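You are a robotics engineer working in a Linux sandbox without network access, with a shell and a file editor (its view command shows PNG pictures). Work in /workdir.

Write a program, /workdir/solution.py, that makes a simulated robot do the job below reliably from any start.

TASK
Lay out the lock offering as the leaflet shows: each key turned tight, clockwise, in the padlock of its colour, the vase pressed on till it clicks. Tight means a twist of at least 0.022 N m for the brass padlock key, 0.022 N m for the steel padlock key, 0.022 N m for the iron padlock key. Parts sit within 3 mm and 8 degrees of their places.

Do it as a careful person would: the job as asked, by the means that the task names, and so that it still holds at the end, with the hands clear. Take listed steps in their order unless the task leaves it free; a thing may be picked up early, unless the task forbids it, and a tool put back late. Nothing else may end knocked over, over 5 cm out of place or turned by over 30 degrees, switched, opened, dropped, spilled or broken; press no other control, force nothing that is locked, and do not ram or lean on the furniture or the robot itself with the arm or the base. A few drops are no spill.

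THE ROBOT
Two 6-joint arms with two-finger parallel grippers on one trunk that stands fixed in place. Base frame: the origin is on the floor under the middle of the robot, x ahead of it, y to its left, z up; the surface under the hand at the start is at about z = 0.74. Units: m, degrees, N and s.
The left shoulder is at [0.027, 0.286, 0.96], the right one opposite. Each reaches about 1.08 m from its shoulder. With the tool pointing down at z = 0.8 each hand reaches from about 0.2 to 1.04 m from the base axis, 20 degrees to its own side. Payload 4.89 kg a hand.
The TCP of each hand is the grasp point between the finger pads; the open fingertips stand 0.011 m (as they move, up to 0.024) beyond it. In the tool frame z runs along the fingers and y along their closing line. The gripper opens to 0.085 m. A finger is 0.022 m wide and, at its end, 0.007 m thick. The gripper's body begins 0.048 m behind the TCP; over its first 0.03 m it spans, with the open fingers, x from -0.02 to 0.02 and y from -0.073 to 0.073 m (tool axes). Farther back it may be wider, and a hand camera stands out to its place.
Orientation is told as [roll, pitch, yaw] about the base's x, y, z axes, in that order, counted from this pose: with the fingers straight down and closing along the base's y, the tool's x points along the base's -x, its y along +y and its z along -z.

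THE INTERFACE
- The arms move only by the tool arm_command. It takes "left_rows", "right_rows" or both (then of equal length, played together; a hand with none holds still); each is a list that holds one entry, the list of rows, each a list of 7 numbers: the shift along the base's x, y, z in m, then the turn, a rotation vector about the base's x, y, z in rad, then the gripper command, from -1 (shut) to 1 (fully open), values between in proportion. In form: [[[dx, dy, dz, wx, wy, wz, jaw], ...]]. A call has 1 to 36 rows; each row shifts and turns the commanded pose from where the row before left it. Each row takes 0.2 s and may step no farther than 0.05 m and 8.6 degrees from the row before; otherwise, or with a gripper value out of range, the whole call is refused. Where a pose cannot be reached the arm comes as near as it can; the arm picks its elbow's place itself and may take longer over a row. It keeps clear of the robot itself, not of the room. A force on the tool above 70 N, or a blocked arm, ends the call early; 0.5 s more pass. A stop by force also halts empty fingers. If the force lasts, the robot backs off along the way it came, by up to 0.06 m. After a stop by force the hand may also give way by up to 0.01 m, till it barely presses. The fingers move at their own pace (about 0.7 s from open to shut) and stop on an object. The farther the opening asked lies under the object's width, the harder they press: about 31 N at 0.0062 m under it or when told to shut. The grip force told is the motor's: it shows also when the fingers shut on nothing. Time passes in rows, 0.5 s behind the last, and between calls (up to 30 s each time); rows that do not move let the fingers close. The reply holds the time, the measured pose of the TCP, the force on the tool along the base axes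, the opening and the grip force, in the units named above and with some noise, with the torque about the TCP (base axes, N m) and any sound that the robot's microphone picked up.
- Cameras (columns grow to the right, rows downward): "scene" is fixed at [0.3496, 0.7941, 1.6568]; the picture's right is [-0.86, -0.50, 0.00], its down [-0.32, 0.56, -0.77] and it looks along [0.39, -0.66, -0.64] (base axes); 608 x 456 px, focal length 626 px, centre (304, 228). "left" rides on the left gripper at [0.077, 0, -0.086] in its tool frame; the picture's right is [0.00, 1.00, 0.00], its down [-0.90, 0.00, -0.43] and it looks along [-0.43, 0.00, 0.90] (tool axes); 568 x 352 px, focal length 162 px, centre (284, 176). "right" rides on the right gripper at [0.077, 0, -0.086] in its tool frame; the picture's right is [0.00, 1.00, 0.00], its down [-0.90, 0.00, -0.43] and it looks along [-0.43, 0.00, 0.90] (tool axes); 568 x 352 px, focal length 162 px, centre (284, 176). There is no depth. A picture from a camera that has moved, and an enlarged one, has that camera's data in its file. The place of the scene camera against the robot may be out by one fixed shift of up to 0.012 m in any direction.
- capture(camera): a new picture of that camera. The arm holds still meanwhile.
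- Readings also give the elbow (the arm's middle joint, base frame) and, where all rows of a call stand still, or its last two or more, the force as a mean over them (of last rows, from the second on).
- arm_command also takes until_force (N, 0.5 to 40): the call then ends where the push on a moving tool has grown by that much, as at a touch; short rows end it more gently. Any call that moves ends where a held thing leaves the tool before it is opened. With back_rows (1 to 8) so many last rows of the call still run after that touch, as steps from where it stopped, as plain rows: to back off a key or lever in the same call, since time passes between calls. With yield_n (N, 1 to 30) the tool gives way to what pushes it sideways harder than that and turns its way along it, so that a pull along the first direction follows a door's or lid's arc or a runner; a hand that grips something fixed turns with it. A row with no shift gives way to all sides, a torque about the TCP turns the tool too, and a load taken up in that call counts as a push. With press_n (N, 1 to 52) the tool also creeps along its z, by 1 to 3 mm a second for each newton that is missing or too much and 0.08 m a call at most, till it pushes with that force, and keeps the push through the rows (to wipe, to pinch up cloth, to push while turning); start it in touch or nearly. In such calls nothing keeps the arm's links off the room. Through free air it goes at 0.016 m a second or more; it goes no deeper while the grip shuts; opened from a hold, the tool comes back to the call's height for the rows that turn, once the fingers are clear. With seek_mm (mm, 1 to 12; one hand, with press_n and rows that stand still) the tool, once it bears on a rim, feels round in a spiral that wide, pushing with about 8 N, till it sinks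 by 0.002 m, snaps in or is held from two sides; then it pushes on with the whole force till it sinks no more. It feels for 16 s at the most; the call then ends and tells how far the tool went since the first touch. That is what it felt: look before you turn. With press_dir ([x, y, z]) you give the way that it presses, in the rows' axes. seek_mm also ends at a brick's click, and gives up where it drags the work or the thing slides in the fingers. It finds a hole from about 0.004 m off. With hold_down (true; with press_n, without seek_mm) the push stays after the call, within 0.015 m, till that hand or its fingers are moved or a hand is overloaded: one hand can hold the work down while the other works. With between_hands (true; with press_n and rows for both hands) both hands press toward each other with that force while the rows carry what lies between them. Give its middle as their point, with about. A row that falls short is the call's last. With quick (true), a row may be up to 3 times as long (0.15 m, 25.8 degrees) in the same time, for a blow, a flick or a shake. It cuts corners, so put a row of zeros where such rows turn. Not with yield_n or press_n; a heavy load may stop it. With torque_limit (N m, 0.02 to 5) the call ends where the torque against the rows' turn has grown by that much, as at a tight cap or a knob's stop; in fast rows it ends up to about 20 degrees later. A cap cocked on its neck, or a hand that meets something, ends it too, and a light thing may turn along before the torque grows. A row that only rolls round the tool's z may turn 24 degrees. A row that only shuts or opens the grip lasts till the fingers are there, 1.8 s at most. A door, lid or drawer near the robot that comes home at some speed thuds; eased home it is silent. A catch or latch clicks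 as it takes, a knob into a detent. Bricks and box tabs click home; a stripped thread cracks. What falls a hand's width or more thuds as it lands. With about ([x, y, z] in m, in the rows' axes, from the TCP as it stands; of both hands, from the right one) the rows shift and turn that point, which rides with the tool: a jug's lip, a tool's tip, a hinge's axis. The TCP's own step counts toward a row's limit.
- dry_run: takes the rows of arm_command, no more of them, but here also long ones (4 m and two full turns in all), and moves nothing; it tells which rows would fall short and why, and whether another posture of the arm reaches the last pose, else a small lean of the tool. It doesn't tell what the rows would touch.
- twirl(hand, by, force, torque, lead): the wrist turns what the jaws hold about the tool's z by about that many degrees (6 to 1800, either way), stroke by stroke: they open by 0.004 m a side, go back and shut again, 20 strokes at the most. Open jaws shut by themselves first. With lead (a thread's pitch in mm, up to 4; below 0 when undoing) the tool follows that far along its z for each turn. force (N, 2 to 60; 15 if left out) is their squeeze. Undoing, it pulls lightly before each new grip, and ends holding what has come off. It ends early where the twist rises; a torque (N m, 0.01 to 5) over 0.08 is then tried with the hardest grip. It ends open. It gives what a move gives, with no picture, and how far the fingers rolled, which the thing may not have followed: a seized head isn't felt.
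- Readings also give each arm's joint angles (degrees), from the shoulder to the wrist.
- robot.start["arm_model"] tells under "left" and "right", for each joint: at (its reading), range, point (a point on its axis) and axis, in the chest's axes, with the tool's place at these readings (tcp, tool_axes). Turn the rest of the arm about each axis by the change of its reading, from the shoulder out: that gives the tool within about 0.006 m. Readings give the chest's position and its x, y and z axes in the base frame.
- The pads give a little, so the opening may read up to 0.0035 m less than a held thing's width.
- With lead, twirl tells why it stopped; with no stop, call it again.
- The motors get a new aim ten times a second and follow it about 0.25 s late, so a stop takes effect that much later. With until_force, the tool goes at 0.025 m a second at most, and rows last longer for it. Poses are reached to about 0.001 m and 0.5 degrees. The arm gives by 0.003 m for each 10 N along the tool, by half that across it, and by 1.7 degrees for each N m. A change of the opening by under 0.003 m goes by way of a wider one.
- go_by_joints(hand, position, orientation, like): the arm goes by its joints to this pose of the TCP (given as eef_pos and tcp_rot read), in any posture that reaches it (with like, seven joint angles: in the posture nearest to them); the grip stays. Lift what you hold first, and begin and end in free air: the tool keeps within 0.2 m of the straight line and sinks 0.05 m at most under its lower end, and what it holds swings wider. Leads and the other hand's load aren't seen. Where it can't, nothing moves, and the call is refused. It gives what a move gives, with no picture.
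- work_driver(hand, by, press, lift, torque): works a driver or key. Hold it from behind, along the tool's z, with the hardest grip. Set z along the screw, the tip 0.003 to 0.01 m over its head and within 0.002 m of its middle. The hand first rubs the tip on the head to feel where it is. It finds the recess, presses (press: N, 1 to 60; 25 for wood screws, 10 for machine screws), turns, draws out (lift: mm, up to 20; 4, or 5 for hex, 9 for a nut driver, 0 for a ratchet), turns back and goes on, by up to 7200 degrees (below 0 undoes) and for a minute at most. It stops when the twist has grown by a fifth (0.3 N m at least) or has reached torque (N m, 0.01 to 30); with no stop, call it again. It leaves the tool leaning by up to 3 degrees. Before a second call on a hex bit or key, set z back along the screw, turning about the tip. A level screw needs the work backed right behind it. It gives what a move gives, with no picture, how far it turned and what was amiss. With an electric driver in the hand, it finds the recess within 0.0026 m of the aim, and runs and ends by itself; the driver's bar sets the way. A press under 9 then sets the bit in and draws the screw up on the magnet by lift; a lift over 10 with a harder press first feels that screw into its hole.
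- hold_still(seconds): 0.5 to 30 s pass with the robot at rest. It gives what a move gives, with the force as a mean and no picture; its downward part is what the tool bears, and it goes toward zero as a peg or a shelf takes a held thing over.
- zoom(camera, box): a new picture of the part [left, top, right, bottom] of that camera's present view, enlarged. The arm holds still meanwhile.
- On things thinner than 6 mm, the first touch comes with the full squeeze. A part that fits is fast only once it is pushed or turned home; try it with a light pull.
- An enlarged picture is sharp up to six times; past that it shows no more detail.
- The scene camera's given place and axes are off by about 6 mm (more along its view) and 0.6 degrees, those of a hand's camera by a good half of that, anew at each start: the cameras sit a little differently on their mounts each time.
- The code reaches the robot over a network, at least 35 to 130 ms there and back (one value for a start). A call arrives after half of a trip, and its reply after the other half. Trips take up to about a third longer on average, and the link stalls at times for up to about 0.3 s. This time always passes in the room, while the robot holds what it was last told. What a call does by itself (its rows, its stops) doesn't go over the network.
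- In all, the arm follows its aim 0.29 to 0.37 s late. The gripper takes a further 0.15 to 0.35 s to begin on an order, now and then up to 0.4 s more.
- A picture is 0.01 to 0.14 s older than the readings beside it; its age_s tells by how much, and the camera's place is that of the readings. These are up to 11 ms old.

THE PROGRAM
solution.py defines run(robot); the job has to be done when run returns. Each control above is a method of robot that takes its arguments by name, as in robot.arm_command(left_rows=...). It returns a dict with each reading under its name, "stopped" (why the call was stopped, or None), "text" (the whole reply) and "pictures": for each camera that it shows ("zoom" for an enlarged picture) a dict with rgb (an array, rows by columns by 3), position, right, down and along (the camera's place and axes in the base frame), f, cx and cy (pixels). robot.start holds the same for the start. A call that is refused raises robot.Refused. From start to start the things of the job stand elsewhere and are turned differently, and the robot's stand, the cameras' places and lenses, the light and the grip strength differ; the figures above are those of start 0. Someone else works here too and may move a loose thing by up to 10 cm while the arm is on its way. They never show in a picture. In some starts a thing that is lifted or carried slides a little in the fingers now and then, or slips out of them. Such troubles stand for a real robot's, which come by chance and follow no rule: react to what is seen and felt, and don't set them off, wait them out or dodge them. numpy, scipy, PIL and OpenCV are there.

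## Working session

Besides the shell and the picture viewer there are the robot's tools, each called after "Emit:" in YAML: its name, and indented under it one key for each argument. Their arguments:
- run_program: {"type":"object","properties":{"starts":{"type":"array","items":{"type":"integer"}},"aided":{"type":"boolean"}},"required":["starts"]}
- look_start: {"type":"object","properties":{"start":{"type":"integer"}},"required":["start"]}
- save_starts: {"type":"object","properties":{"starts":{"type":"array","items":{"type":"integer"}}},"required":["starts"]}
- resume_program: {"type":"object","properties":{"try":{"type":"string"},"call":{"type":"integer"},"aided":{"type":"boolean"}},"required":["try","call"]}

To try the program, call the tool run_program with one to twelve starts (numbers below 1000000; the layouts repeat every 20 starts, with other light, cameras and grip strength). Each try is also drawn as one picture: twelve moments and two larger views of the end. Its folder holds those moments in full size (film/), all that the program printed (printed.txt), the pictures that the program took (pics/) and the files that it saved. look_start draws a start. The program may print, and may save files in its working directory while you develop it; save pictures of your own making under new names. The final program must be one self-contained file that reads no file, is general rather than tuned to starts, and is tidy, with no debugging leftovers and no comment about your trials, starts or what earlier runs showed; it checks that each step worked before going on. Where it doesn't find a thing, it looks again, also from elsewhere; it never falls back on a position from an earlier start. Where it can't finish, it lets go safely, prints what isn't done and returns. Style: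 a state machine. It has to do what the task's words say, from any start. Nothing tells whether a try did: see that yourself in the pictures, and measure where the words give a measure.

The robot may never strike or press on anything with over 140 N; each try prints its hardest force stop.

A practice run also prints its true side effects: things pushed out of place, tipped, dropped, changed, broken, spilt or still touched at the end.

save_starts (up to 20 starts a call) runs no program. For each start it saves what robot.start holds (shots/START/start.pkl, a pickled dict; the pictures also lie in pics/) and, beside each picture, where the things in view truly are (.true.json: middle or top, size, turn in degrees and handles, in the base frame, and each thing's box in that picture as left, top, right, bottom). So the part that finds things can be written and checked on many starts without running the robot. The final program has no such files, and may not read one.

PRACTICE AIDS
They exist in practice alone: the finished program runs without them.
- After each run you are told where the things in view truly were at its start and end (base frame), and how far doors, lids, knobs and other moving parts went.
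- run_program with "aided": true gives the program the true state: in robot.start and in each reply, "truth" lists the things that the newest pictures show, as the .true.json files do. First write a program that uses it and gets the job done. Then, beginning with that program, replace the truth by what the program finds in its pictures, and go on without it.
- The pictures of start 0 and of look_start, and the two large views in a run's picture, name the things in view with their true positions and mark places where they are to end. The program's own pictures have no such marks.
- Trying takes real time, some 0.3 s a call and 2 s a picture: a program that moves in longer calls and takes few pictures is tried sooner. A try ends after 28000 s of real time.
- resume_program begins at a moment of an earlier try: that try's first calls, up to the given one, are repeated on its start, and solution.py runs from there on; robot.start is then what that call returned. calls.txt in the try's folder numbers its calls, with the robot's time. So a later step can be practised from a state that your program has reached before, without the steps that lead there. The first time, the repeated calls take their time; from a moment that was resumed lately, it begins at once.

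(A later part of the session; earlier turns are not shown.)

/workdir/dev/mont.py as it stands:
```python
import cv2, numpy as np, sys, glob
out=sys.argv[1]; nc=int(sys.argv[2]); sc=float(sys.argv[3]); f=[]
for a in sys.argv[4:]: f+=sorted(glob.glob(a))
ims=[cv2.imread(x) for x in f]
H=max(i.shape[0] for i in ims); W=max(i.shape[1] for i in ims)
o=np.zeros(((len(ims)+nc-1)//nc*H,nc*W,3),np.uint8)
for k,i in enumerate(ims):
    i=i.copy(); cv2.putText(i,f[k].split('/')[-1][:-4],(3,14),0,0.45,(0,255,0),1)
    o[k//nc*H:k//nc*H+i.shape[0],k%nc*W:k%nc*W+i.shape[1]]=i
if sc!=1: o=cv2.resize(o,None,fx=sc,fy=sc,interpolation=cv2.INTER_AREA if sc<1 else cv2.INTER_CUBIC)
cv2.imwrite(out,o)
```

Emit:
run_program:
  starts: [252,253,254,255,256,257,258,259]

```text
start 252: the program ran to its end; ended at 1247 s after 661 calls; force stops 0; side effects: none; picture: runs/035_start252/film.png
truly, at the start (base frame, m): copper lock dish middle [0.685, 0.065, 0.769], turned -90.0 degrees; brass padlock middle [0.49, 0.239, 0.749], turned 22.0 degrees; steel padlock middle [0.786, 0.314, 0.758], turned -109.0 degrees; iron padlock middle [0.703, 0.298, 0.758], turned 17.0 degrees; kumkum cup middle [0.844, -0.197, 0.754], turned -116.0 degrees; turmeric cup middle [0.671, -0.248, 0.754], turned 93.0 degrees; rice cup middle [0.731, -0.261, 0.754], turned -10.0 degrees; pink rose middle [0.574, -0.228, 0.766], turned 32.0 degrees; brass padlock key middle [0.777, -0.13, 0.775], turned -90.0 degrees; steel padlock key middle [0.777, -0.175, 0.775], turned -90.0 degrees; iron padlock key middle [0.777, -0.085, 0.775], turned -90.0 degrees; brass bud vase middle [0.501, -0.049, 0.761], turned 141.0 degrees; lock offering leaflet middle [0.938, 0.141, 0.873], turned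 -90.0 degrees; blue felt board middle [0.685, 0.065, 0.754], turned -90.0 degrees
truly, at the end (base frame, m): copper lock dish middle [0.684, 0.066, 0.769], turned -90.0 degrees; brass padlock middle [0.741, 0.065, 0.776], turned -1.0 degrees; steel padlock middle [0.655, 0.115, 0.776], turned 120.0 degrees; iron padlock middle [0.655, 0.016, 0.776], turned -120.0 degrees; kumkum cup middle [0.715, 0.12, 0.781], turned 99.0 degrees; turmeric cup middle [0.716, 0.011, 0.781], turned 94.0 degrees; rice cup middle [0.621, 0.066, 0.781], turned -10.0 degrees; pink rose middle [0.684, 0.065, 0.817], turned 17.0 degrees; brass padlock key middle [0.731, 0.066, 0.795], turned -179.0 degrees; steel padlock key middle [0.66, 0.107, 0.795], turned 120.0 degrees; iron padlock key middle [0.66, 0.025, 0.795], turned 61.0 degrees; brass bud vase middle [0.684, 0.066, 0.792], turned 141.0 degrees
the search, survey: the board is not in sight
the search, survey: the board is not in sight
the search, survey: the board is not in sight
the search, survey: the board is not in sight
the search, survey: the board is not in sight
the search, survey: the board is not in sight
the search, survey: the board is not in sight
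the search, survey: the board is not in sight
the search, survey: the board is not in sight
the search, survey: the board is not in sight
the search, survey: the board is not in sight
the search, survey: the board is not in sight
brass padlock: 0.4 mm off, -0.4 mm up, tilted 1.7, turned 0.9
iron padlock: 0.6 mm off, -0.6 mm up, tilted 0.4, turned -0.1
steel padlock: 0.6 mm off, -0.1 mm up, tilted 0.4, turned -0.2
steel key: 0.0 mm off, 0.4 mm up, tilted 3.9, turned 1.2
steel key: turned by 187 degrees, to a twist of 0.122 N m
steel key: 0.1 mm off, -0.0 mm up, tilted 1.3, turned 2.0
steel padlock: 0.5 mm off, -0.5 mm up, tilted 0.2, turned -6.9
steel padlock: 0.8 mm off, -0.5 mm up, tilted 0.3, turned -0.1
brass key: 0.6 mm off, 0.6 mm up, tilted 1.5, turned 0.5
brass key: turned by 186 degrees, to a twist of 0.102 N m
brass key: 0.3 mm off, 0.0 mm up, tilted 5.1, turned 0.9
brass padlock: 0.8 mm off, -0.7 mm up, tilted 1.4, turned -5.0
brass padlock: 0.3 mm off, -0.7 mm up, tilted 2.5, turned 0.5
iron key: 0.1 mm off, 0.6 mm up, tilted 2.0, turned 1.0
iron key: turned by 187 degrees, to a twist of 0.140 N m
iron key: 0.3 mm off, 0.5 mm up, tilted 1.8, turned -0.8
iron padlock: 0.4 mm off, -0.5 mm up, tilted 0.5, turned -6.0
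iron padlock: 0.5 mm off, -0.5 mm up, tilted 1.1, turned -0.0
kumkum cup: 0.4 mm off, -0.2 mm up, tilted 1.0, turned 0.0
rice cup: 0.6 mm off, -0.3 mm up, tilted 0.8, turned 0.0
turmeric cup: 0.8 mm off, -0.8 mm up, tilted 0.9, turned 0.0
vase: 0.3 mm off, -0.1 mm up, tilted 1.1, turned 0.0
rose: 1.8 mm off, -0.5 mm up, tilted 5.1, turned 0.0
The lock offering is laid out.

start 253: the program ran to its end; ended at 1786 s after 922 calls; force stops 0; side effects: none; picture: runs/035_start253/film.png
truly, at the start (base frame, m): copper lock dish middle [0.835, 0.065, 0.769], turned -90.0 degrees; brass padlock middle [0.915, 0.277, 0.758], turned 41.0 degrees; steel padlock middle [0.597, 0.128, 0.749], turned 79.0 degrees; iron padlock middle [0.573, 0.017, 0.749], turned -124.0 degrees; kumkum cup middle [0.865, -0.253, 0.754], turned 26.0 degrees; turmeric cup middle [0.803, -0.178, 0.763], turned 25.0 degrees; rice cup middle [0.727, -0.142, 0.763], turned -9.0 degrees; pink rose middle [0.802, -0.257, 0.766], turned -151.0 degrees; brass padlock key middle [0.927, -0.13, 0.775], turned -90.0 degrees; steel padlock key middle [0.927, -0.175, 0.775], turned -90.0 degrees; iron padlock key middle [0.927, -0.085, 0.775], turned -90.0 degrees; brass bud vase middle [1.066, -0.2, 0.761], turned 96.0 degrees; blue felt board middle [0.835, 0.065, 0.754], turned -90.0 degrees
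truly, at the end (base frame, m): copper lock dish middle [0.835, 0.064, 0.769], turned -90.0 degrees; brass padlock middle [0.892, 0.064, 0.776], turned 0.0 degrees; steel padlock middle [0.806, 0.113, 0.776], turned 121.0 degrees; iron padlock middle [0.807, 0.015, 0.776], turned -120.0 degrees; kumkum cup middle [0.867, 0.119, 0.781], turned 5.0 degrees; turmeric cup middle [0.866, 0.01, 0.781], turned 86.0 degrees; rice cup middle [0.772, 0.064, 0.781], turned -9.0 degrees; pink rose middle [0.834, 0.065, 0.817], turned -89.0 degrees; brass padlock key middle [0.882, 0.064, 0.795], turned -1.0 degrees; steel padlock key middle [0.811, 0.105, 0.795], turned 120.0 degrees; iron padlock key middle [0.812, 0.023, 0.795], turned 61.0 degrees; brass bud vase middle [0.835, 0.064, 0.792], turned 140.0 degrees
brass padlock: 0.7 mm off, -0.7 mm up, tilted 0.4, turned -0.1
steel padlock: 0.3 mm off, -0.4 mm up, tilted 0.2, turned 0.3
iron padlock, pick: it slipped out of the fingers
iron padlock: 0.3 mm off, -0.3 mm up, tilted 0.5, turned -0.0
steel key: 0.1 mm off, 0.4 mm up, tilted 1.9, turned -0.2
steel key: turned by 187 degrees, to a twist of 0.064 N m
steel key: 0.1 mm off, -0.2 mm up, tilted 0.7, turned 0.1
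steel padlock: 0.6 mm off, -0.6 mm up, tilted 0.2, turned -6.5
steel padlock: 1.0 mm off, -0.5 mm up, tilted 1.9, turned 0.0
brass key: 0.5 mm off, 0.0 mm up, tilted 1.6, turned -1.0
brass key: turned by 144 degrees, to a twist of 0.007 N m
brass key: 0.4 mm off, 0.2 mm up, tilted 2.0, turned 38.0
brass key: turned by 42 degrees, to a twist of 0.060 N m
brass key: 0.2 mm off, -0.0 mm up, tilted 1.1, turned -0.1
brass padlock: 0.7 mm off, -0.8 mm up, tilted 0.4, turned -6.1
brass padlock: 0.9 mm off, -0.6 mm up, tilted 1.8, turned 0.7
iron key: 0.1 mm off, 0.6 mm up, tilted 1.9, turned 0.7
iron key: turned by 187 degrees, to a twist of 0.067 N m
iron key: 0.2 mm off, 0.1 mm up, tilted 2.0, turned 0.7
iron padlock: 0.3 mm off, -0.4 mm up, tilted 0.5, turned -5.8
iron padlock: 0.6 mm off, -0.5 mm up, tilted 0.3, turned 0.3
turmeric cup, bring: it slipped out of the fingers
turmeric cup: not where it was
kumkum cup, pick: it slipped out of the fingers
kumkum cup: not where it was
rice cup: 0.3 mm off, -0.3 mm up, tilted 1.6, turned 0.0
turmeric cup: 0.6 mm off, -0.7 mm up, tilted 1.4, turned 0.0
kumkum cup, pick: it has moved
kumkum cup, pick: it has moved
kumkum cup, pick: it has moved
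kumkum cup, pick: it has moved
kumkum cup, pick: it has moved
kumkum cup, pick: it has moved
kumkum cup, pick: it has moved
kumkum cup, pick: it has moved
kumkum cup, pick: it has moved
kumkum cup, pick: it has moved
kumkum cup, pick: it has moved
kumkum cup, pick: it has moved
kumkum cup: 0.2 mm off, -0.0 mm up, tilted 2.3, turned 0.0
vase: 0.2 mm off, -0.5 mm up, tilted 0.5, turned 0.0
rose: 3.1 mm off, 0.3 mm up, tilted 3.2, turned 0.0
The lock offering is laid out.

start 254: the program ran to its end; ended at 1110 s after 597 calls; force stops 0; side effects: none; picture: runs/035_start254/film.png
truly, at the start (base frame, m): copper lock dish middle [0.735, 0.065, 0.769], turned -90.0 degrees; brass padlock middle [0.768, 0.248, 0.758], turned -99.0 degrees; steel padlock middle [0.693, 0.382, 0.749], turned 2.0 degrees; iron padlock middle [0.675, 0.27, 0.758], turned -91.0 degrees; kumkum cup middle [0.794, -0.248, 0.754], turned -77.0 degrees; turmeric cup middle [0.562, -0.266, 0.754], turned -71.0 degrees; rice cup middle [0.574, -0.114, 0.754], turned -92.0 degrees; pink rose middle [0.565, -0.197, 0.766], turned -169.0 degrees; brass padlock key middle [0.827, -0.13, 0.775], turned -90.0 degrees; steel padlock key middle [0.827, -0.175, 0.775], turned -90.0 degrees; iron padlock key middle [0.827, -0.085, 0.775], turned -90.0 degrees; brass bud vase middle [0.729, -0.249, 0.761], turned 166.0 degrees; blue felt board middle [0.735, 0.065, 0.754], turned -90.0 degrees
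truly, at the end (base frame, m): copper lock dish middle [0.735, 0.065, 0.769], turned -90.0 degrees; brass padlock middle [0.791, 0.064, 0.776], turned 1.0 degrees; steel padlock middle [0.706, 0.114, 0.776], turned 120.0 degrees; iron padlock middle [0.705, 0.016, 0.776], turned -119.0 degrees; kumkum cup middle [0.767, 0.119, 0.781], turned -78.0 degrees; turmeric cup middle [0.766, 0.01, 0.781], turned -70.0 degrees; rice cup middle [0.672, 0.065, 0.781], turned -108.0 degrees; pink rose middle [0.734, 0.064, 0.817], turned -167.0 degrees; brass padlock key middle [0.781, 0.064, 0.795], turned -179.0 degrees; steel padlock key middle [0.711, 0.105, 0.795], turned 119.0 degrees; iron padlock key middle [0.71, 0.024, 0.795], turned 61.0 degrees; brass bud vase middle [0.735, 0.065, 0.792], turned 166.0 degrees
iron padlock: 0.5 mm off, -0.6 mm up, tilted 0.2, turned -0.1
brass padlock: 0.9 mm off, -0.5 mm up, tilted 1.2, turned -0.2
steel padlock: 0.4 mm off, -0.5 mm up, tilted 0.2, turned 0.0
steel key: 0.1 mm off, 1.3 mm up, tilted 1.5, turned -0.8
steel key: turned by 188 degrees, to a twist of 0.095 N m
steel key: 0.2 mm off, 0.7 mm up, tilted 2.1, turned -0.8
steel padlock: 0.8 mm off, -0.7 mm up, tilted 0.2, turned -6.5
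steel padlock: 0.5 mm off, -0.6 mm up, tilted 0.5, turned 0.8
brass key: 0.1 mm off, 0.1 mm up, tilted 1.9, turned 0.7
brass key: turned by 188 degrees, to a twist of 0.125 N m
brass key: 0.1 mm off, -0.3 mm up, tilted 1.9, turned 0.1
brass padlock: 0.6 mm off, -0.6 mm up, tilted 0.7, turned -6.6
brass padlock: 0.5 mm off, -0.8 mm up, tilted 1.9, turned 1.8
iron key: 0.8 mm off, 1.7 mm up, tilted 3.7, turned 1.9
iron key: turned by 190 degrees, to a twist of 0.070 N m
iron key: 0.1 mm off, -0.1 mm up, tilted 2.7, turned -0.1
iron padlock: 0.5 mm off, -0.5 mm up, tilted 0.3, turned -6.0
iron padlock: 0.4 mm off, -0.5 mm up, tilted 0.4, turned 1.1
kumkum cup: 0.3 mm off, -0.3 mm up, tilted 0.3, turned 0.0
turmeric cup: 0.4 mm off, -0.6 mm up, tilted 2.5, turned 0.0
rice cup: 0.8 mm off, -0.5 mm up, tilted 1.2, turned 0.0
vase: 0.2 mm off, -0.3 mm up, tilted 0.5, turned 0.0
rose: 2.0 mm off, 0.1 mm up, tilted 5.2, turned 0.0
The lock offering is laid out.

start 255: the program ran to its end; ended at 1089 s after 619 calls; force stops 0; side effects: none; picture: runs/035_start255/film.png
truly, at the start (base frame, m): copper lock dish middle [0.685, 0.015, 0.769], turned -90.0 degrees; brass padlock middle [0.742, 0.234, 0.758], turned -8.0 degrees; steel padlock middle [0.593, 0.274, 0.758], turned -149.0 degrees; iron padlock middle [0.559, 0.173, 0.758], turned 166.0 degrees; kumkum cup middle [0.579, -0.172, 0.763], turned 129.0 degrees; turmeric cup middle [0.457, -0.227, 0.754], turned 163.0 degrees; rice cup middle [0.855, -0.247, 0.754], turned 9.0 degrees; pink rose middle [0.626, -0.319, 0.766], turned -99.0 degrees; brass padlock key middle [0.777, -0.18, 0.775], turned -90.0 degrees; steel padlock key middle [0.777, -0.225, 0.775], turned -90.0 degrees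; iron padlock key middle [0.777, -0.135, 0.775], turned -90.0 degrees; brass bud vase middle [0.699, -0.291, 0.761], turned 24.0 degrees; blue felt board middle [0.685, 0.015, 0.754], turned -90.0 degrees; lock offering leaflet middle [0.934, 0.089, 0.873], turned -90.0 degrees
truly, at the end (base frame, m): copper lock dish middle [0.685, 0.015, 0.769], turned -90.0 degrees; brass padlock middle [0.742, 0.016, 0.776], turned 1.0 degrees; steel padlock middle [0.657, 0.065, 0.776], turned 120.0 degrees; iron padlock middle [0.657, -0.034, 0.776], turned -119.0 degrees; kumkum cup middle [0.716, 0.07, 0.781], turned 129.0 degrees; turmeric cup middle [0.716, -0.039, 0.781], turned 162.0 degrees; rice cup middle [0.622, 0.014, 0.781], turned 8.0 degrees; pink rose middle [0.686, 0.015, 0.817], turned -113.0 degrees; brass padlock key middle [0.732, 0.015, 0.795], turned -178.0 degrees; steel padlock key middle [0.662, 0.056, 0.795], turned 118.0 degrees; iron padlock key middle [0.662, -0.026, 0.795], turned 62.0 degrees; brass bud vase middle [0.685, 0.015, 0.792], turned 24.0 degrees
brass padlock: 0.6 mm off, -0.5 mm up, tilted 0.7, turned 0.0
iron padlock: 0.5 mm off, -0.5 mm up, tilted 0.6, turned 0.1
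steel padlock, bring: it slipped out of the fingers
steel padlock: not where it was
steel padlock: 0.2 mm off, -0.0 mm up, tilted 0.5, turned -0.3
steel key: 0.2 mm off, 0.7 mm up, tilted 2.0, turned -1.3
steel key: turned by 188 degrees, to a twist of 0.103 N m
steel key: 0.2 mm off, 0.6 mm up, tilted 2.0, turned -0.9
steel padlock: 0.5 mm off, -0.6 mm up, tilted 0.4, turned -6.3
steel padlock: 0.6 mm off, -0.4 mm up, tilted 0.4, turned -0.3
brass key: 0.1 mm off, 0.7 mm up, tilted 2.6, turned 1.0
brass key: turned by 187 degrees, to a twist of 0.117 N m
brass key: 0.1 mm off, 0.2 mm up, tilted 2.7, turned 1.2
brass padlock: 0.7 mm off, -0.5 mm up, tilted 0.7, turned -6.1
brass padlock: 0.1 mm off, -0.8 mm up, tilted 2.1, turned 1.3
iron key: 0.1 mm off, 0.5 mm up, tilted 1.8, turned -0.6
iron key: turned by 187 degrees, to a twist of 0.063 N m
iron key: 0.1 mm off, 0.3 mm up, tilted 1.7, turned -0.2
iron padlock: 0.5 mm off, -0.5 mm up, tilted 0.3, turned -6.3
iron padlock: 0.5 mm off, -0.5 mm up, tilted 0.2, turned 0.5
kumkum cup: 0.9 mm off, -0.3 mm up, tilted 0.8, turned 0.0
rice cup: 0.7 mm off, -0.2 mm up, tilted 1.1, turned 0.0
turmeric cup: 0.4 mm off, -0.4 mm up, tilted 1.7, turned 0.0
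vase: 0.2 mm off, -0.2 mm up, tilted 0.5, turned 0.0
rose: 0.6 mm off, 0.1 mm up, tilted 2.2, turned 0.0
The lock offering is laid out.

start 256: the program ran to its end; ended at 1090 s after 584 calls; force stops 0; side effects: none; picture: runs/035_start256/film.png
truly, at the start (base frame, m): copper lock dish middle [0.685, -0.035, 0.769], turned -90.0 degrees; brass padlock middle [0.658, 0.163, 0.758], turned -139.0 degrees; steel padlock middle [0.581, 0.23, 0.758], turned 100.0 degrees; iron padlock middle [0.79, 0.222, 0.758], turned -171.0 degrees; kumkum cup middle [0.432, -0.153, 0.754], turned -89.0 degrees; turmeric cup middle [0.901, -0.284, 0.754], turned -103.0 degrees; rice cup middle [0.706, -0.34, 0.754], turned 69.0 degrees; pink rose middle [0.644, -0.356, 0.766], turned -40.0 degrees; brass padlock key middle [0.777, -0.23, 0.775], turned -90.0 degrees; steel padlock key middle [0.777, -0.275, 0.775], turned -90.0 degrees; iron padlock key middle [0.777, -0.185, 0.775], turned -90.0 degrees; brass bud vase middle [0.531, -0.045, 0.761], turned -59.0 degrees; blue felt board middle [0.685, -0.035, 0.754], turned -90.0 degrees
truly, at the end (base frame, m): copper lock dish middle [0.685, -0.035, 0.769], turned -90.0 degrees; brass padlock middle [0.742, -0.035, 0.776], turned 0.0 degrees; steel padlock middle [0.657, 0.014, 0.776], turned 120.0 degrees; iron padlock middle [0.656, -0.084, 0.776], turned -118.0 degrees; kumkum cup middle [0.717, 0.02, 0.781], turned -74.0 degrees; turmeric cup middle [0.716, -0.09, 0.781], turned -104.0 degrees; rice cup middle [0.622, -0.034, 0.781], turned 70.0 degrees; pink rose middle [0.685, -0.035, 0.817], turned -40.0 degrees; brass padlock key middle [0.732, -0.035, 0.795], turned -1.0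 degrees; steel padlock key middle [0.662, 0.006, 0.795], turned 119.0 degrees; iron padlock key middle [0.661, -0.075, 0.795], turned 62.0 degrees; brass bud vase middle [0.685, -0.035, 0.792], turned -58.0 degrees
brass padlock: 0.8 mm off, -0.4 mm up, tilted 1.5, turned -0.6
steel padlock: 0.1 mm off, -0.2 mm up, tilted 0.3, turned -0.4
iron padlock: 0.4 mm off, -0.2 mm up, tilted 0.5, turned 0.1
steel key: 0.1 mm off, 1.0 mm up, tilted 2.0, turned -0.4
steel key: turned by 188 degrees, to a twist of 0.072 N m
steel key: 0.4 mm off, 1.0 mm up, tilted 2.3, turned -0.1
steel padlock: 0.7 mm off, -0.6 mm up, tilted 0.4, turned -6.5
steel padlock: 0.2 mm off, -0.1 mm up, tilted 0.4, turned -0.2
brass key: 0.4 mm off, 0.2 mm up, tilted 2.0, turned -0.2
brass key: turned by 187 degrees, to a twist of 0.096 N m
brass key: 0.2 mm off, -0.1 mm up, tilted 1.9, turned 0.1
brass padlock: 0.4 mm off, -0.6 mm up, tilted 1.0, turned -6.9
brass padlock: 0.2 mm off, -0.6 mm up, tilted 1.3, turned 0.4
iron key: 0.4 mm off, 0.6 mm up, tilted 1.8, turned -0.4
iron key: turned by 187 degrees, to a twist of 0.063 N m
iron key: 0.4 mm off, -1.0 mm up, tilted 2.0, turned 0.4
iron padlock: 0.6 mm off, -0.5 mm up, tilted 0.4, turned -6.2
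iron padlock: 0.2 mm off, -0.4 mm up, tilted 0.6, turned 2.1
rice cup: 0.7 mm off, -0.3 mm up, tilted 0.8, turned 0.0
turmeric cup: 0.8 mm off, -0.5 mm up, tilted 1.3, turned 0.0
kumkum cup: 0.2 mm off, -0.4 mm up, tilted 2.1, turned 0.0
vase, pick: the fingers closed to 0.0 mm
vase: not where it was
vase: 0.1 mm off, -0.5 mm up, tilted 0.7, turned 0.0
rose: 0.6 mm off, 0.3 mm up, tilted 2.7, turned 0.0
The lock offering is laid out.

start 257: the program ran to its end; ended at 1152 s after 677 calls; force stops 0; side effects: none; picture: runs/035_start257/film.png
truly, at the start (base frame, m): copper lock dish middle [0.789, 0.06, 0.769], turned -91.0 degrees; brass padlock middle [0.897, 0.302, 0.758], turned -167.0 degrees; steel padlock middle [0.761, 0.296, 0.758], turned -105.0 degrees; iron padlock middle [0.566, 0.004, 0.749], turned -46.0 degrees; kumkum cup middle [0.568, 0.072, 0.754], turned -83.0 degrees; turmeric cup middle [0.613, -0.069, 0.754], turned -76.0 degrees; rice cup middle [0.664, -0.198, 0.763], turned 51.0 degrees; pink rose middle [0.848, -0.268, 0.766], turned 111.0 degrees; brass padlock key middle [0.879, -0.136, 0.775], turned -91.0 degrees; steel padlock key middle [0.878, -0.181, 0.775], turned -91.0 degrees; iron padlock key middle [0.879, -0.091, 0.775], turned -91.0 degrees; brass bud vase middle [0.686, -0.265, 0.761], turned -35.0 degrees; blue felt board middle [0.789, 0.06, 0.754], turned -91.0 degrees
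truly, at the end (base frame, m): copper lock dish middle [0.789, 0.062, 0.769], turned -92.0 degrees; brass padlock middle [0.846, 0.06, 0.776], turned -1.0 degrees; steel padlock middle [0.761, 0.112, 0.776], turned 119.0 degrees; iron padlock middle [0.759, 0.013, 0.776], turned -121.0 degrees; kumkum cup middle [0.822, 0.115, 0.781], turned -85.0 degrees; turmeric cup middle [0.819, 0.006, 0.781], turned -74.0 degrees; rice cup middle [0.726, 0.063, 0.781], turned 48.0 degrees; pink rose middle [0.789, 0.062, 0.817], turned 161.0 degrees; brass padlock key middle [0.836, 0.06, 0.795], turned -180.0 degrees; steel padlock key middle [0.766, 0.103, 0.795], turned 118.0 degrees; iron padlock key middle [0.764, 0.021, 0.795], turned 60.0 degrees; brass bud vase middle [0.789, 0.062, 0.792], turned -36.0 degrees
iron padlock: 0.8 mm off, -0.1 mm up, tilted 0.5, turned 0.1
steel padlock: 0.6 mm off, -0.3 mm up, tilted 0.2, turned 0.2
brass padlock: 0.7 mm off, -0.3 mm up, tilted 1.5, turned 0.8
steel key: 0.1 mm off, 0.6 mm up, tilted 1.6, turned -0.9
steel key: turned by 188 degrees, to a twist of 0.071 N m
steel key: 0.1 mm off, 0.4 mm up, tilted 2.7, turned -0.8
steel padlock: 0.7 mm off, -0.5 mm up, tilted 0.2, turned -6.5
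steel padlock: 0.7 mm off, -0.3 mm up, tilted 0.4, turned 0.6
brass key: 0.6 mm off, 0.2 mm up, tilted 1.1, turned 0.9
brass key: turned by 147 degrees, to a twist of 0.010 N m
brass key: 0.6 mm off, 0.3 mm up, tilted 0.9, turned 34.6
brass key: turned by 40 degrees, to a twist of 0.065 N m
brass key: 0.5 mm off, 0.2 mm up, tilted 1.5, turned 0.9
brass padlock: 0.5 mm off, -0.8 mm up, tilted 1.4, turned -5.4
brass padlock: 0.8 mm off, -0.3 mm up, tilted 1.6, turned 0.8
iron key: 0.4 mm off, 0.6 mm up, tilted 1.0, turned 1.3
iron key: turned by 188 degrees, to a twist of 0.124 N m
iron key: 0.2 mm off, 0.2 mm up, tilted 1.6, turned 1.1
iron padlock: 0.5 mm off, -0.3 mm up, tilted 0.4, turned -5.8
iron padlock: 0.6 mm off, -0.4 mm up, tilted 0.2, turned 0.5
kumkum cup: 1.0 mm off, -0.5 mm up, tilted 1.0, turned 0.0
turmeric cup: 0.8 mm off, -0.6 mm up, tilted 1.7, turned 0.0
rice cup: 0.5 mm off, -0.2 mm up, tilted 1.2, turned 0.0
vase: 0.0 mm off, -0.3 mm up, tilted 0.7, turned 0.0
rose: 0.4 mm off, -0.1 mm up, tilted 4.6, turned 0.0
The lock offering is laid out.

start 258: the program ran to its end; ended at 1288 s after 695 calls; force stops 0; side effects: none; picture: runs/035_start258/film.png
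truly, at the start (base frame, m): copper lock dish middle [0.685, 0.065, 0.769], turned -90.0 degrees; brass padlock middle [0.589, 0.348, 0.752], turned 57.0 degrees; steel padlock middle [0.486, 0.173, 0.749], turned 122.0 degrees; iron padlock middle [0.576, 0.215, 0.758], turned -11.0 degrees; kumkum cup middle [0.496, 0.104, 0.754], turned -3.0 degrees; turmeric cup middle [0.418, 0.053, 0.754], turned -144.0 degrees; rice cup middle [0.685, -0.103, 0.763], turned 178.0 degrees; pink rose middle [0.641, -0.241, 0.766], turned -4.0 degrees; brass padlock key middle [0.777, -0.13, 0.775], turned -90.0 degrees; steel padlock key middle [0.777, -0.175, 0.775], turned -90.0 degrees; iron padlock key middle [0.777, -0.085, 0.775], turned -90.0 degrees; brass bud vase middle [0.858, -0.145, 0.751], turned 76.0 degrees; blue felt board middle [0.685, 0.065, 0.754], turned -90.0 degrees; lock offering leaflet middle [0.939, 0.081, 0.873], turned -87.0 degrees
truly, at the end (base frame, m): copper lock dish middle [0.685, 0.065, 0.769], turned -90.0 degrees; brass padlock middle [0.742, 0.065, 0.776], turned 0.0 degrees; steel padlock middle [0.655, 0.114, 0.776], turned 121.0 degrees; iron padlock middle [0.656, 0.015, 0.776], turned -119.0 degrees; kumkum cup middle [0.716, 0.119, 0.781], turned -2.0 degrees; turmeric cup middle [0.716, 0.01, 0.781], turned -145.0 degrees; rice cup middle [0.622, 0.065, 0.781], turned 178.0 degrees; pink rose middle [0.685, 0.066, 0.817], turned 75.0 degrees; brass padlock key middle [0.732, 0.065, 0.795], turned -179.0 degrees; steel padlock key middle [0.661, 0.105, 0.795], turned 118.0 degrees; iron padlock key middle [0.661, 0.024, 0.795], turned 62.0 degrees; brass bud vase middle [0.685, 0.065, 0.792], turned 69.0 degrees
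iron padlock: 0.6 mm off, -0.6 mm up, tilted 1.3, turned 0.3
steel padlock: 0.7 mm off, -0.4 mm up, tilted 0.6, turned -0.6
brass padlock: 0.5 mm off, -0.5 mm up, tilted 2.0, turned 1.0
steel key: 0.1 mm off, 0.5 mm up, tilted 2.5, turned -1.7
steel key: turned by 187 degrees, to a twist of 0.135 N m
steel key: 0.4 mm off, 0.5 mm up, tilted 1.5, turned -2.5
steel padlock: 0.6 mm off, -0.4 mm up, tilted 0.4, turned -6.8
steel padlock: 0.9 mm off, -0.3 mm up, tilted 0.3, turned 0.9
brass key: 0.8 mm off, 0.1 mm up, tilted 1.0, turned -0.1
brass key: turned by 186 degrees, to a twist of 0.077 N m
brass key: 0.3 mm off, 0.2 mm up, tilted 3.4, turned -0.2
brass padlock: 0.5 mm off, -0.7 mm up, tilted 1.6, turned -4.8
brass padlock: 0.4 mm off, -0.2 mm up, tilted 1.8, turned -1.0
iron key: 0.3 mm off, 0.8 mm up, tilted 2.6, turned -0.3
iron key: turned by 186 degrees, to a twist of 0.085 N m
iron key: 0.3 mm off, -0.2 mm up, tilted 2.2, turned 0.4
iron padlock: 0.6 mm off, -0.7 mm up, tilted 0.9, turned -6.2
iron padlock: 0.5 mm off, -0.7 mm up, tilted 0.8, turned 1.4
rice cup: 0.2 mm off, -0.4 mm up, tilted 1.4, turned 0.0
turmeric cup: 0.8 mm off, -0.3 mm up, tilted 2.0, turned 0.0
kumkum cup: 0.6 mm off, -0.4 mm up, tilted 0.9, turned 0.0
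vase: 0.1 mm off, -0.2 mm up, tilted 0.8, turned 0.0
rose, bring: the vase is not where it was
vase: 0.2 mm off, -0.2 mm up, tilted 0.5, turned 0.0
rose: 2.7 mm off, 1.9 mm up, tilted 2.9, turned 0.0
The lock offering is laid out.

start 259: the program ran to its end; ended at 1092 s after 623 calls; force stops 0; side effects: none; picture: runs/035_start259/film.png
truly, at the start (base frame, m): copper lock dish middle [0.735, -0.035, 0.769], turned -90.0 degrees; brass padlock middle [0.527, -0.001, 0.749], turned -4.0 degrees; steel padlock middle [0.692, 0.142, 0.758], turned -141.0 degrees; iron padlock middle [0.517, 0.095, 0.749], turned 45.0 degrees; kumkum cup middle [0.812, -0.352, 0.754], turned -15.0 degrees; turmeric cup middle [0.739, -0.367, 0.754], turned -7.0 degrees; rice cup middle [0.526, -0.092, 0.754], turned -86.0 degrees; pink rose middle [0.582, -0.09, 0.766], turned 105.0 degrees; brass padlock key middle [0.827, -0.23, 0.775], turned -90.0 degrees; steel padlock key middle [0.827, -0.275, 0.775], turned -90.0 degrees; iron padlock key middle [0.827, -0.185, 0.775], turned -90.0 degrees; brass bud vase middle [0.902, -0.323, 0.761], turned 118.0 degrees; blue felt board middle [0.735, -0.035, 0.754], turned -90.0 degrees
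truly, at the end (base frame, m): copper lock dish middle [0.735, -0.035, 0.769], turned -90.0 degrees; brass padlock middle [0.791, -0.035, 0.776], turned -1.0 degrees; steel padlock middle [0.707, 0.015, 0.776], turned 120.0 degrees; iron padlock middle [0.706, -0.084, 0.776], turned -120.0 degrees; kumkum cup middle [0.767, 0.019, 0.781], turned -16.0 degrees; turmeric cup middle [0.766, -0.09, 0.781], turned -6.0 degrees; rice cup middle [0.672, -0.035, 0.781], turned -86.0 degrees; pink rose middle [0.736, -0.035, 0.817], turned 106.0 degrees; brass padlock key middle [0.782, -0.035, 0.795], turned -180.0 degrees; steel padlock key middle [0.712, 0.007, 0.795], turned 117.0 degrees; iron padlock key middle [0.711, -0.076, 0.795], turned 60.0 degrees; brass bud vase middle [0.735, -0.035, 0.792], turned 118.0 degrees
steel padlock: 0.3 mm off, -0.4 mm up, tilted 0.7, turned 0.4
brass padlock: 0.7 mm off, -0.7 mm up, tilted 0.8, turned 0.6
iron padlock: 0.7 mm off, -0.5 mm up, tilted 0.2, turned -0.3
steel key: 0.1 mm off, 1.0 mm up, tilted 2.7, turned -2.3
steel key: turned by 189 degrees, to a twist of 0.127 N m
steel key: 0.2 mm off, 0.9 mm up, tilted 2.4, turned -2.5
steel padlock: 0.9 mm off, -0.7 mm up, tilted 0.4, turned -6.1
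steel padlock: 0.7 mm off, -0.2 mm up, tilted 1.2, turned 1.2
brass key: 0.5 mm off, 0.4 mm up, tilted 0.5, turned 0.4
brass key: turned by 186 degrees, to a twist of 0.072 N m
brass key: 0.6 mm off, 0.1 mm up, tilted 0.4, turned 0.0
brass padlock: 0.4 mm off, -0.7 mm up, tilted 0.8, turned -5.6
brass padlock: 0.8 mm off, -0.4 mm up, tilted 1.3, turned 0.4
iron key: 0.3 mm off, 0.3 mm up, tilted 1.5, turned 1.9
iron key: turned by 188 degrees, to a twist of 0.107 N m
iron key: 0.0 mm off, 0.1 mm up, tilted 2.2, turned -0.2
iron padlock: 0.4 mm off, -0.6 mm up, tilted 0.2, turned -6.4
iron padlock: 0.5 mm off, -0.7 mm up, tilted 0.6, turned -0.2
rice cup: 0.3 mm off, -0.2 mm up, tilted 2.7, turned 0.0
turmeric cup: 0.8 mm off, -0.7 mm up, tilted 1.8, turned 0.0
kumkum cup: 0.3 mm off, -0.6 mm up, tilted 2.0, turned 0.0
vase: 0.2 mm off, -0.4 mm up, tilted 0.7, turned 0.0
rose: 2.2 mm off, 0.1 mm up, tilted 5.2, turned 0.0
The lock offering is laid out.
```

```bash
cd /workdir && md5sum solution.py; sed -n 1,130p src/e_world.py; cat dev/unaided.py
```

```text
966a98ecc1fa999961c6c857e80386cf  solution.py
# --------------------------------------------------------------------------- the scene

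GLIMPSED, SEEN, SURE = 0.13, 0.29, 0.46     # degrees of credit that a body earns from pictures


@dataclass(eq=False)
class Part(Body):
    """A loose part: the shades seen on it, the tool poses from which the fingers did not get it,
    its colour, the body that it has been seated on, and whether it is fast there."""
    shades: list = field(default_factory=list)
    failed_grasps: list = field(default_factory=list)
    colour: str = ''
    base: Body = None
    fast: bool = False

    @property
    def name(self):
        return f'{self.colour} {self.shape.name}'.strip()

    def note_colour(self, views, others):
        if self.shape.patch is None or (self.shape is CUP and tilt_of(self.pose) > 40):
            return
        points = carry(self.pose, self.shape.patch)
        for view in views:
            shown = points[view.shows(points, [self, *others])]
            if len(shown) >= 6:
                self.shades.append(np.median(view.colours(shown), axis=0))


class World:
    """What the robot knows of the table."""

    def __init__(self):
        self.table = TABLE_LEVEL
        self.board = self.dish = self.leaflet = self.wall = None
        self.parts = []

    def bodies(self, *but):
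        fixed = [body for body in (self.board, self.dish, self.leaflet, self.wall) if body]
        return [body for body in fixed + self.parts if body not in but]

    def all_of(self, shape):
        return [part for part in self.parts if part.shape is shape]

    def find(self, shape, colour=''):
        return next((part for part in self.all_of(shape) if part.colour == colour), None)

    def riders(self, body):
        """The parts seated on a body, and those seated on them."""
        seated = [part for part in self.parts if body and part.base is body]
        return seated + [rider for part in seated for rider in self.riders(part)]

    def move(self, body, pose):
        for rider in self.riders(body):
            rider.pose = pose @ inverse(body.pose) @ rider.pose
        body.pose = pose

    def remove(self, part):
        gone = [part, *self.riders(part)]
        self.parts = [other for other in self.parts if other not in gone]

    def name_colours(self, shape, colours):
        """Share out the colours that no seated part has, by the shades seen."""
        parts = [part for part in self.all_of(shape) if not part.base]
        free = [c for c in colours if not any(p.base and p.colour == c for p in self.all_of(shape))]
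        costs = [[np.median([colour_cost(colour, shade) for shade in part.shades] or [0])
                  for colour in free] for part in parts]
        for row, column in zip(*linear_sum_assignment(np.reshape(costs, (len(parts), len(free))))):
            parts[row].colour = free[column]

    def board_inset(self, point):
        """How far inside the board's edge a point lies."""
        return np.min(BOARD_HALF - np.abs(carry(inverse(self.board.pose), point)[..., :2]), axis=-1)

    def dish_distance(self, point):
        return np.linalg.norm((point - self.dish.pose[:3, 3])[..., :2], axis=-1)

    def ground(self, points, dish_radius=DISH_RADIUS - 4):
        """The height of the dish, the rack, the board or the table under points."""
        radius = self.dish_distance(points)
        in_dish = self.dish.pose[2, 3] + DISH_FLOOR + (radius - DISH_FLOOR_RADIUS).clip(0)
        rack, on_board = BOARD.solids[1], carry(inverse(self.board.pose), points)[..., :2]
        over_rack = np.all((on_board > rack.low[:2]) & (on_board < rack.high[:2]), axis=-1)
        level = np.where(over_rack, rack.high[2], BOARD_HEIGHT * (self.board_inset(points) > 0))
        return np.where(radius < dish_radius, in_dish, self.table + level)

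    def gap_under(self, body):
        """How far a body hangs over the ground; one beside the dish may reach in under its rim."""
        skin, beside = body.skin, self.dish_distance(body.middle) > DISH_RADIUS - 12
        return np.min(skin[:, 2] - self.ground(skin, 0 if beside else DISH_RADIUS - 4))

    def on_table(self, point):
        return np.all(np.abs(carry(inverse(self.board.pose), point)[..., :2]) < (365, 560), axis=-1)


def blue_patch(view, level):
    """Points round the largest patch of blue felt in a view."""
    red, green, blue = np.moveaxis(cv2.GaussianBlur(view.rgb, (0, 0), 1.0), -1, 0)
    mask = ((blue > 1.25 * red + 6) & (blue > 1.08 * green)).astype(np.uint8)
    outlines, _ = cv2.findContours(cv2.morphologyEx(mask, cv2.MORPH_OPEN, np.ones((3, 3))),
                                   cv2.RETR_EXTERNAL, cv2.CHAIN_APPROX_NONE)
    patches = [view.on_level(outline[:, 0], level)[:, :2].astype(np.float32) for outline in outlines]
    patches = [patch for patch in patches if np.ptp(patch, axis=0).max() < 700 and patch[:, 0].min() > 250]
    return max(patches, key=cv2.contourArea, default=np.zeros((0, 2), np.float32))


def find_board(views, table):
    points = np.vstack([blue_patch(view, table + BOARD_HEIGHT) for view in views])
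    if len(points) < 50:
        return None
    middle, sides, angle = cv2.minAreaRect(points)
    angle += 90 * (sides[0] > sides[1])
    guesses = [Body(BOARD, shift(*middle, table) @ turn(Z, angle + flip)) for flip in (0, 180)]
    board, score = best_fit(guesses, views, LEVEL, tolerances=(10, 6, 3, 2, 1))
    return board if score > 0.33 else None


def find_leaflet(views, board):
    """The place where paper lies within the leaflet's lower edges and the table beyond them."""
    across, up = np.linspace(-195, 195, 9), np.linspace(10, 70, 3)
    sheet = LEAFLET.solids[0].frame
    inner = carry(sheet, [(0, y, 7) for y in across] + [(0, s * 202, z) for s in (-1, 1) for z in up])
    outer = np.array([(-9, y, 0) for y in across] + [(0, s * 222, 0) for s in (-1, 1) for _ in up], float)
    poses = np.array([shift(x, y) @ board.pose @ turn(Z, angle - 180 * round(yaw_of(board.pose) / 180))
                      for x in range(100, 300, 7) for y in range(-200, 201, 10)
                      for angle in range(-9, 10, 3)])
    scores = np.zeros(len(poses))
    for view in views:
        paper = (view.rgb.min(axis=-1) / (view.rgb.max(axis=-1) + 15)).astype(np.float32)
        paper[view.cover([(view.tool, solid) for solid in view.screens[0].shape.solids], 2)] = np.nan
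# views of a run that has no record, with the calibration of a recorded run on the same start
from rec import *
import json
def loose_view(run,name,R,side,width=85):
    p=json.load(open(f'/workdir/runs/{run}/pics/{name}.json')); p['rgb']=cv2.imread(f'/workdir/runs/{run}/pics/{name}.png')[...,::-1]
    v=[v for v in R['views'].values() if v['side']==side][-1]; a=FA(side); a.mount_error=v['mount']; a.width=width
    return View(p,camera_pose(p),a)
```

```bash
cd /workdir && ls runs/035_start252/pics | grep png | sort -V | head -34 | tr '\n' ' '; f=$(ls runs/035_start252/pics/*.png | sort -V | grep -v "000_" | head -6); python3 dev/mont.py /tmp/b252.png 3 0.9 $f
```

```text
000_left.png 000_right.png 000_scene.png 003_left.png 007_right.png 009_right.png 014_left.png 016_left.png 020_right.png 023_right.png 027_left.png 029_left.png 033_right.png 036_right.png 040_left.png 042_left.png 046_right.png 048_right.png 053_left.png 055_left.png 059_right.png 062_right.png 066_left.png 068_left.png 072_right.png 075_right.png 079_left.png 081_left.png 085_right.png 087_right.png 089_right.png 093_left.png 095_left.png 098_zoom.png 
```

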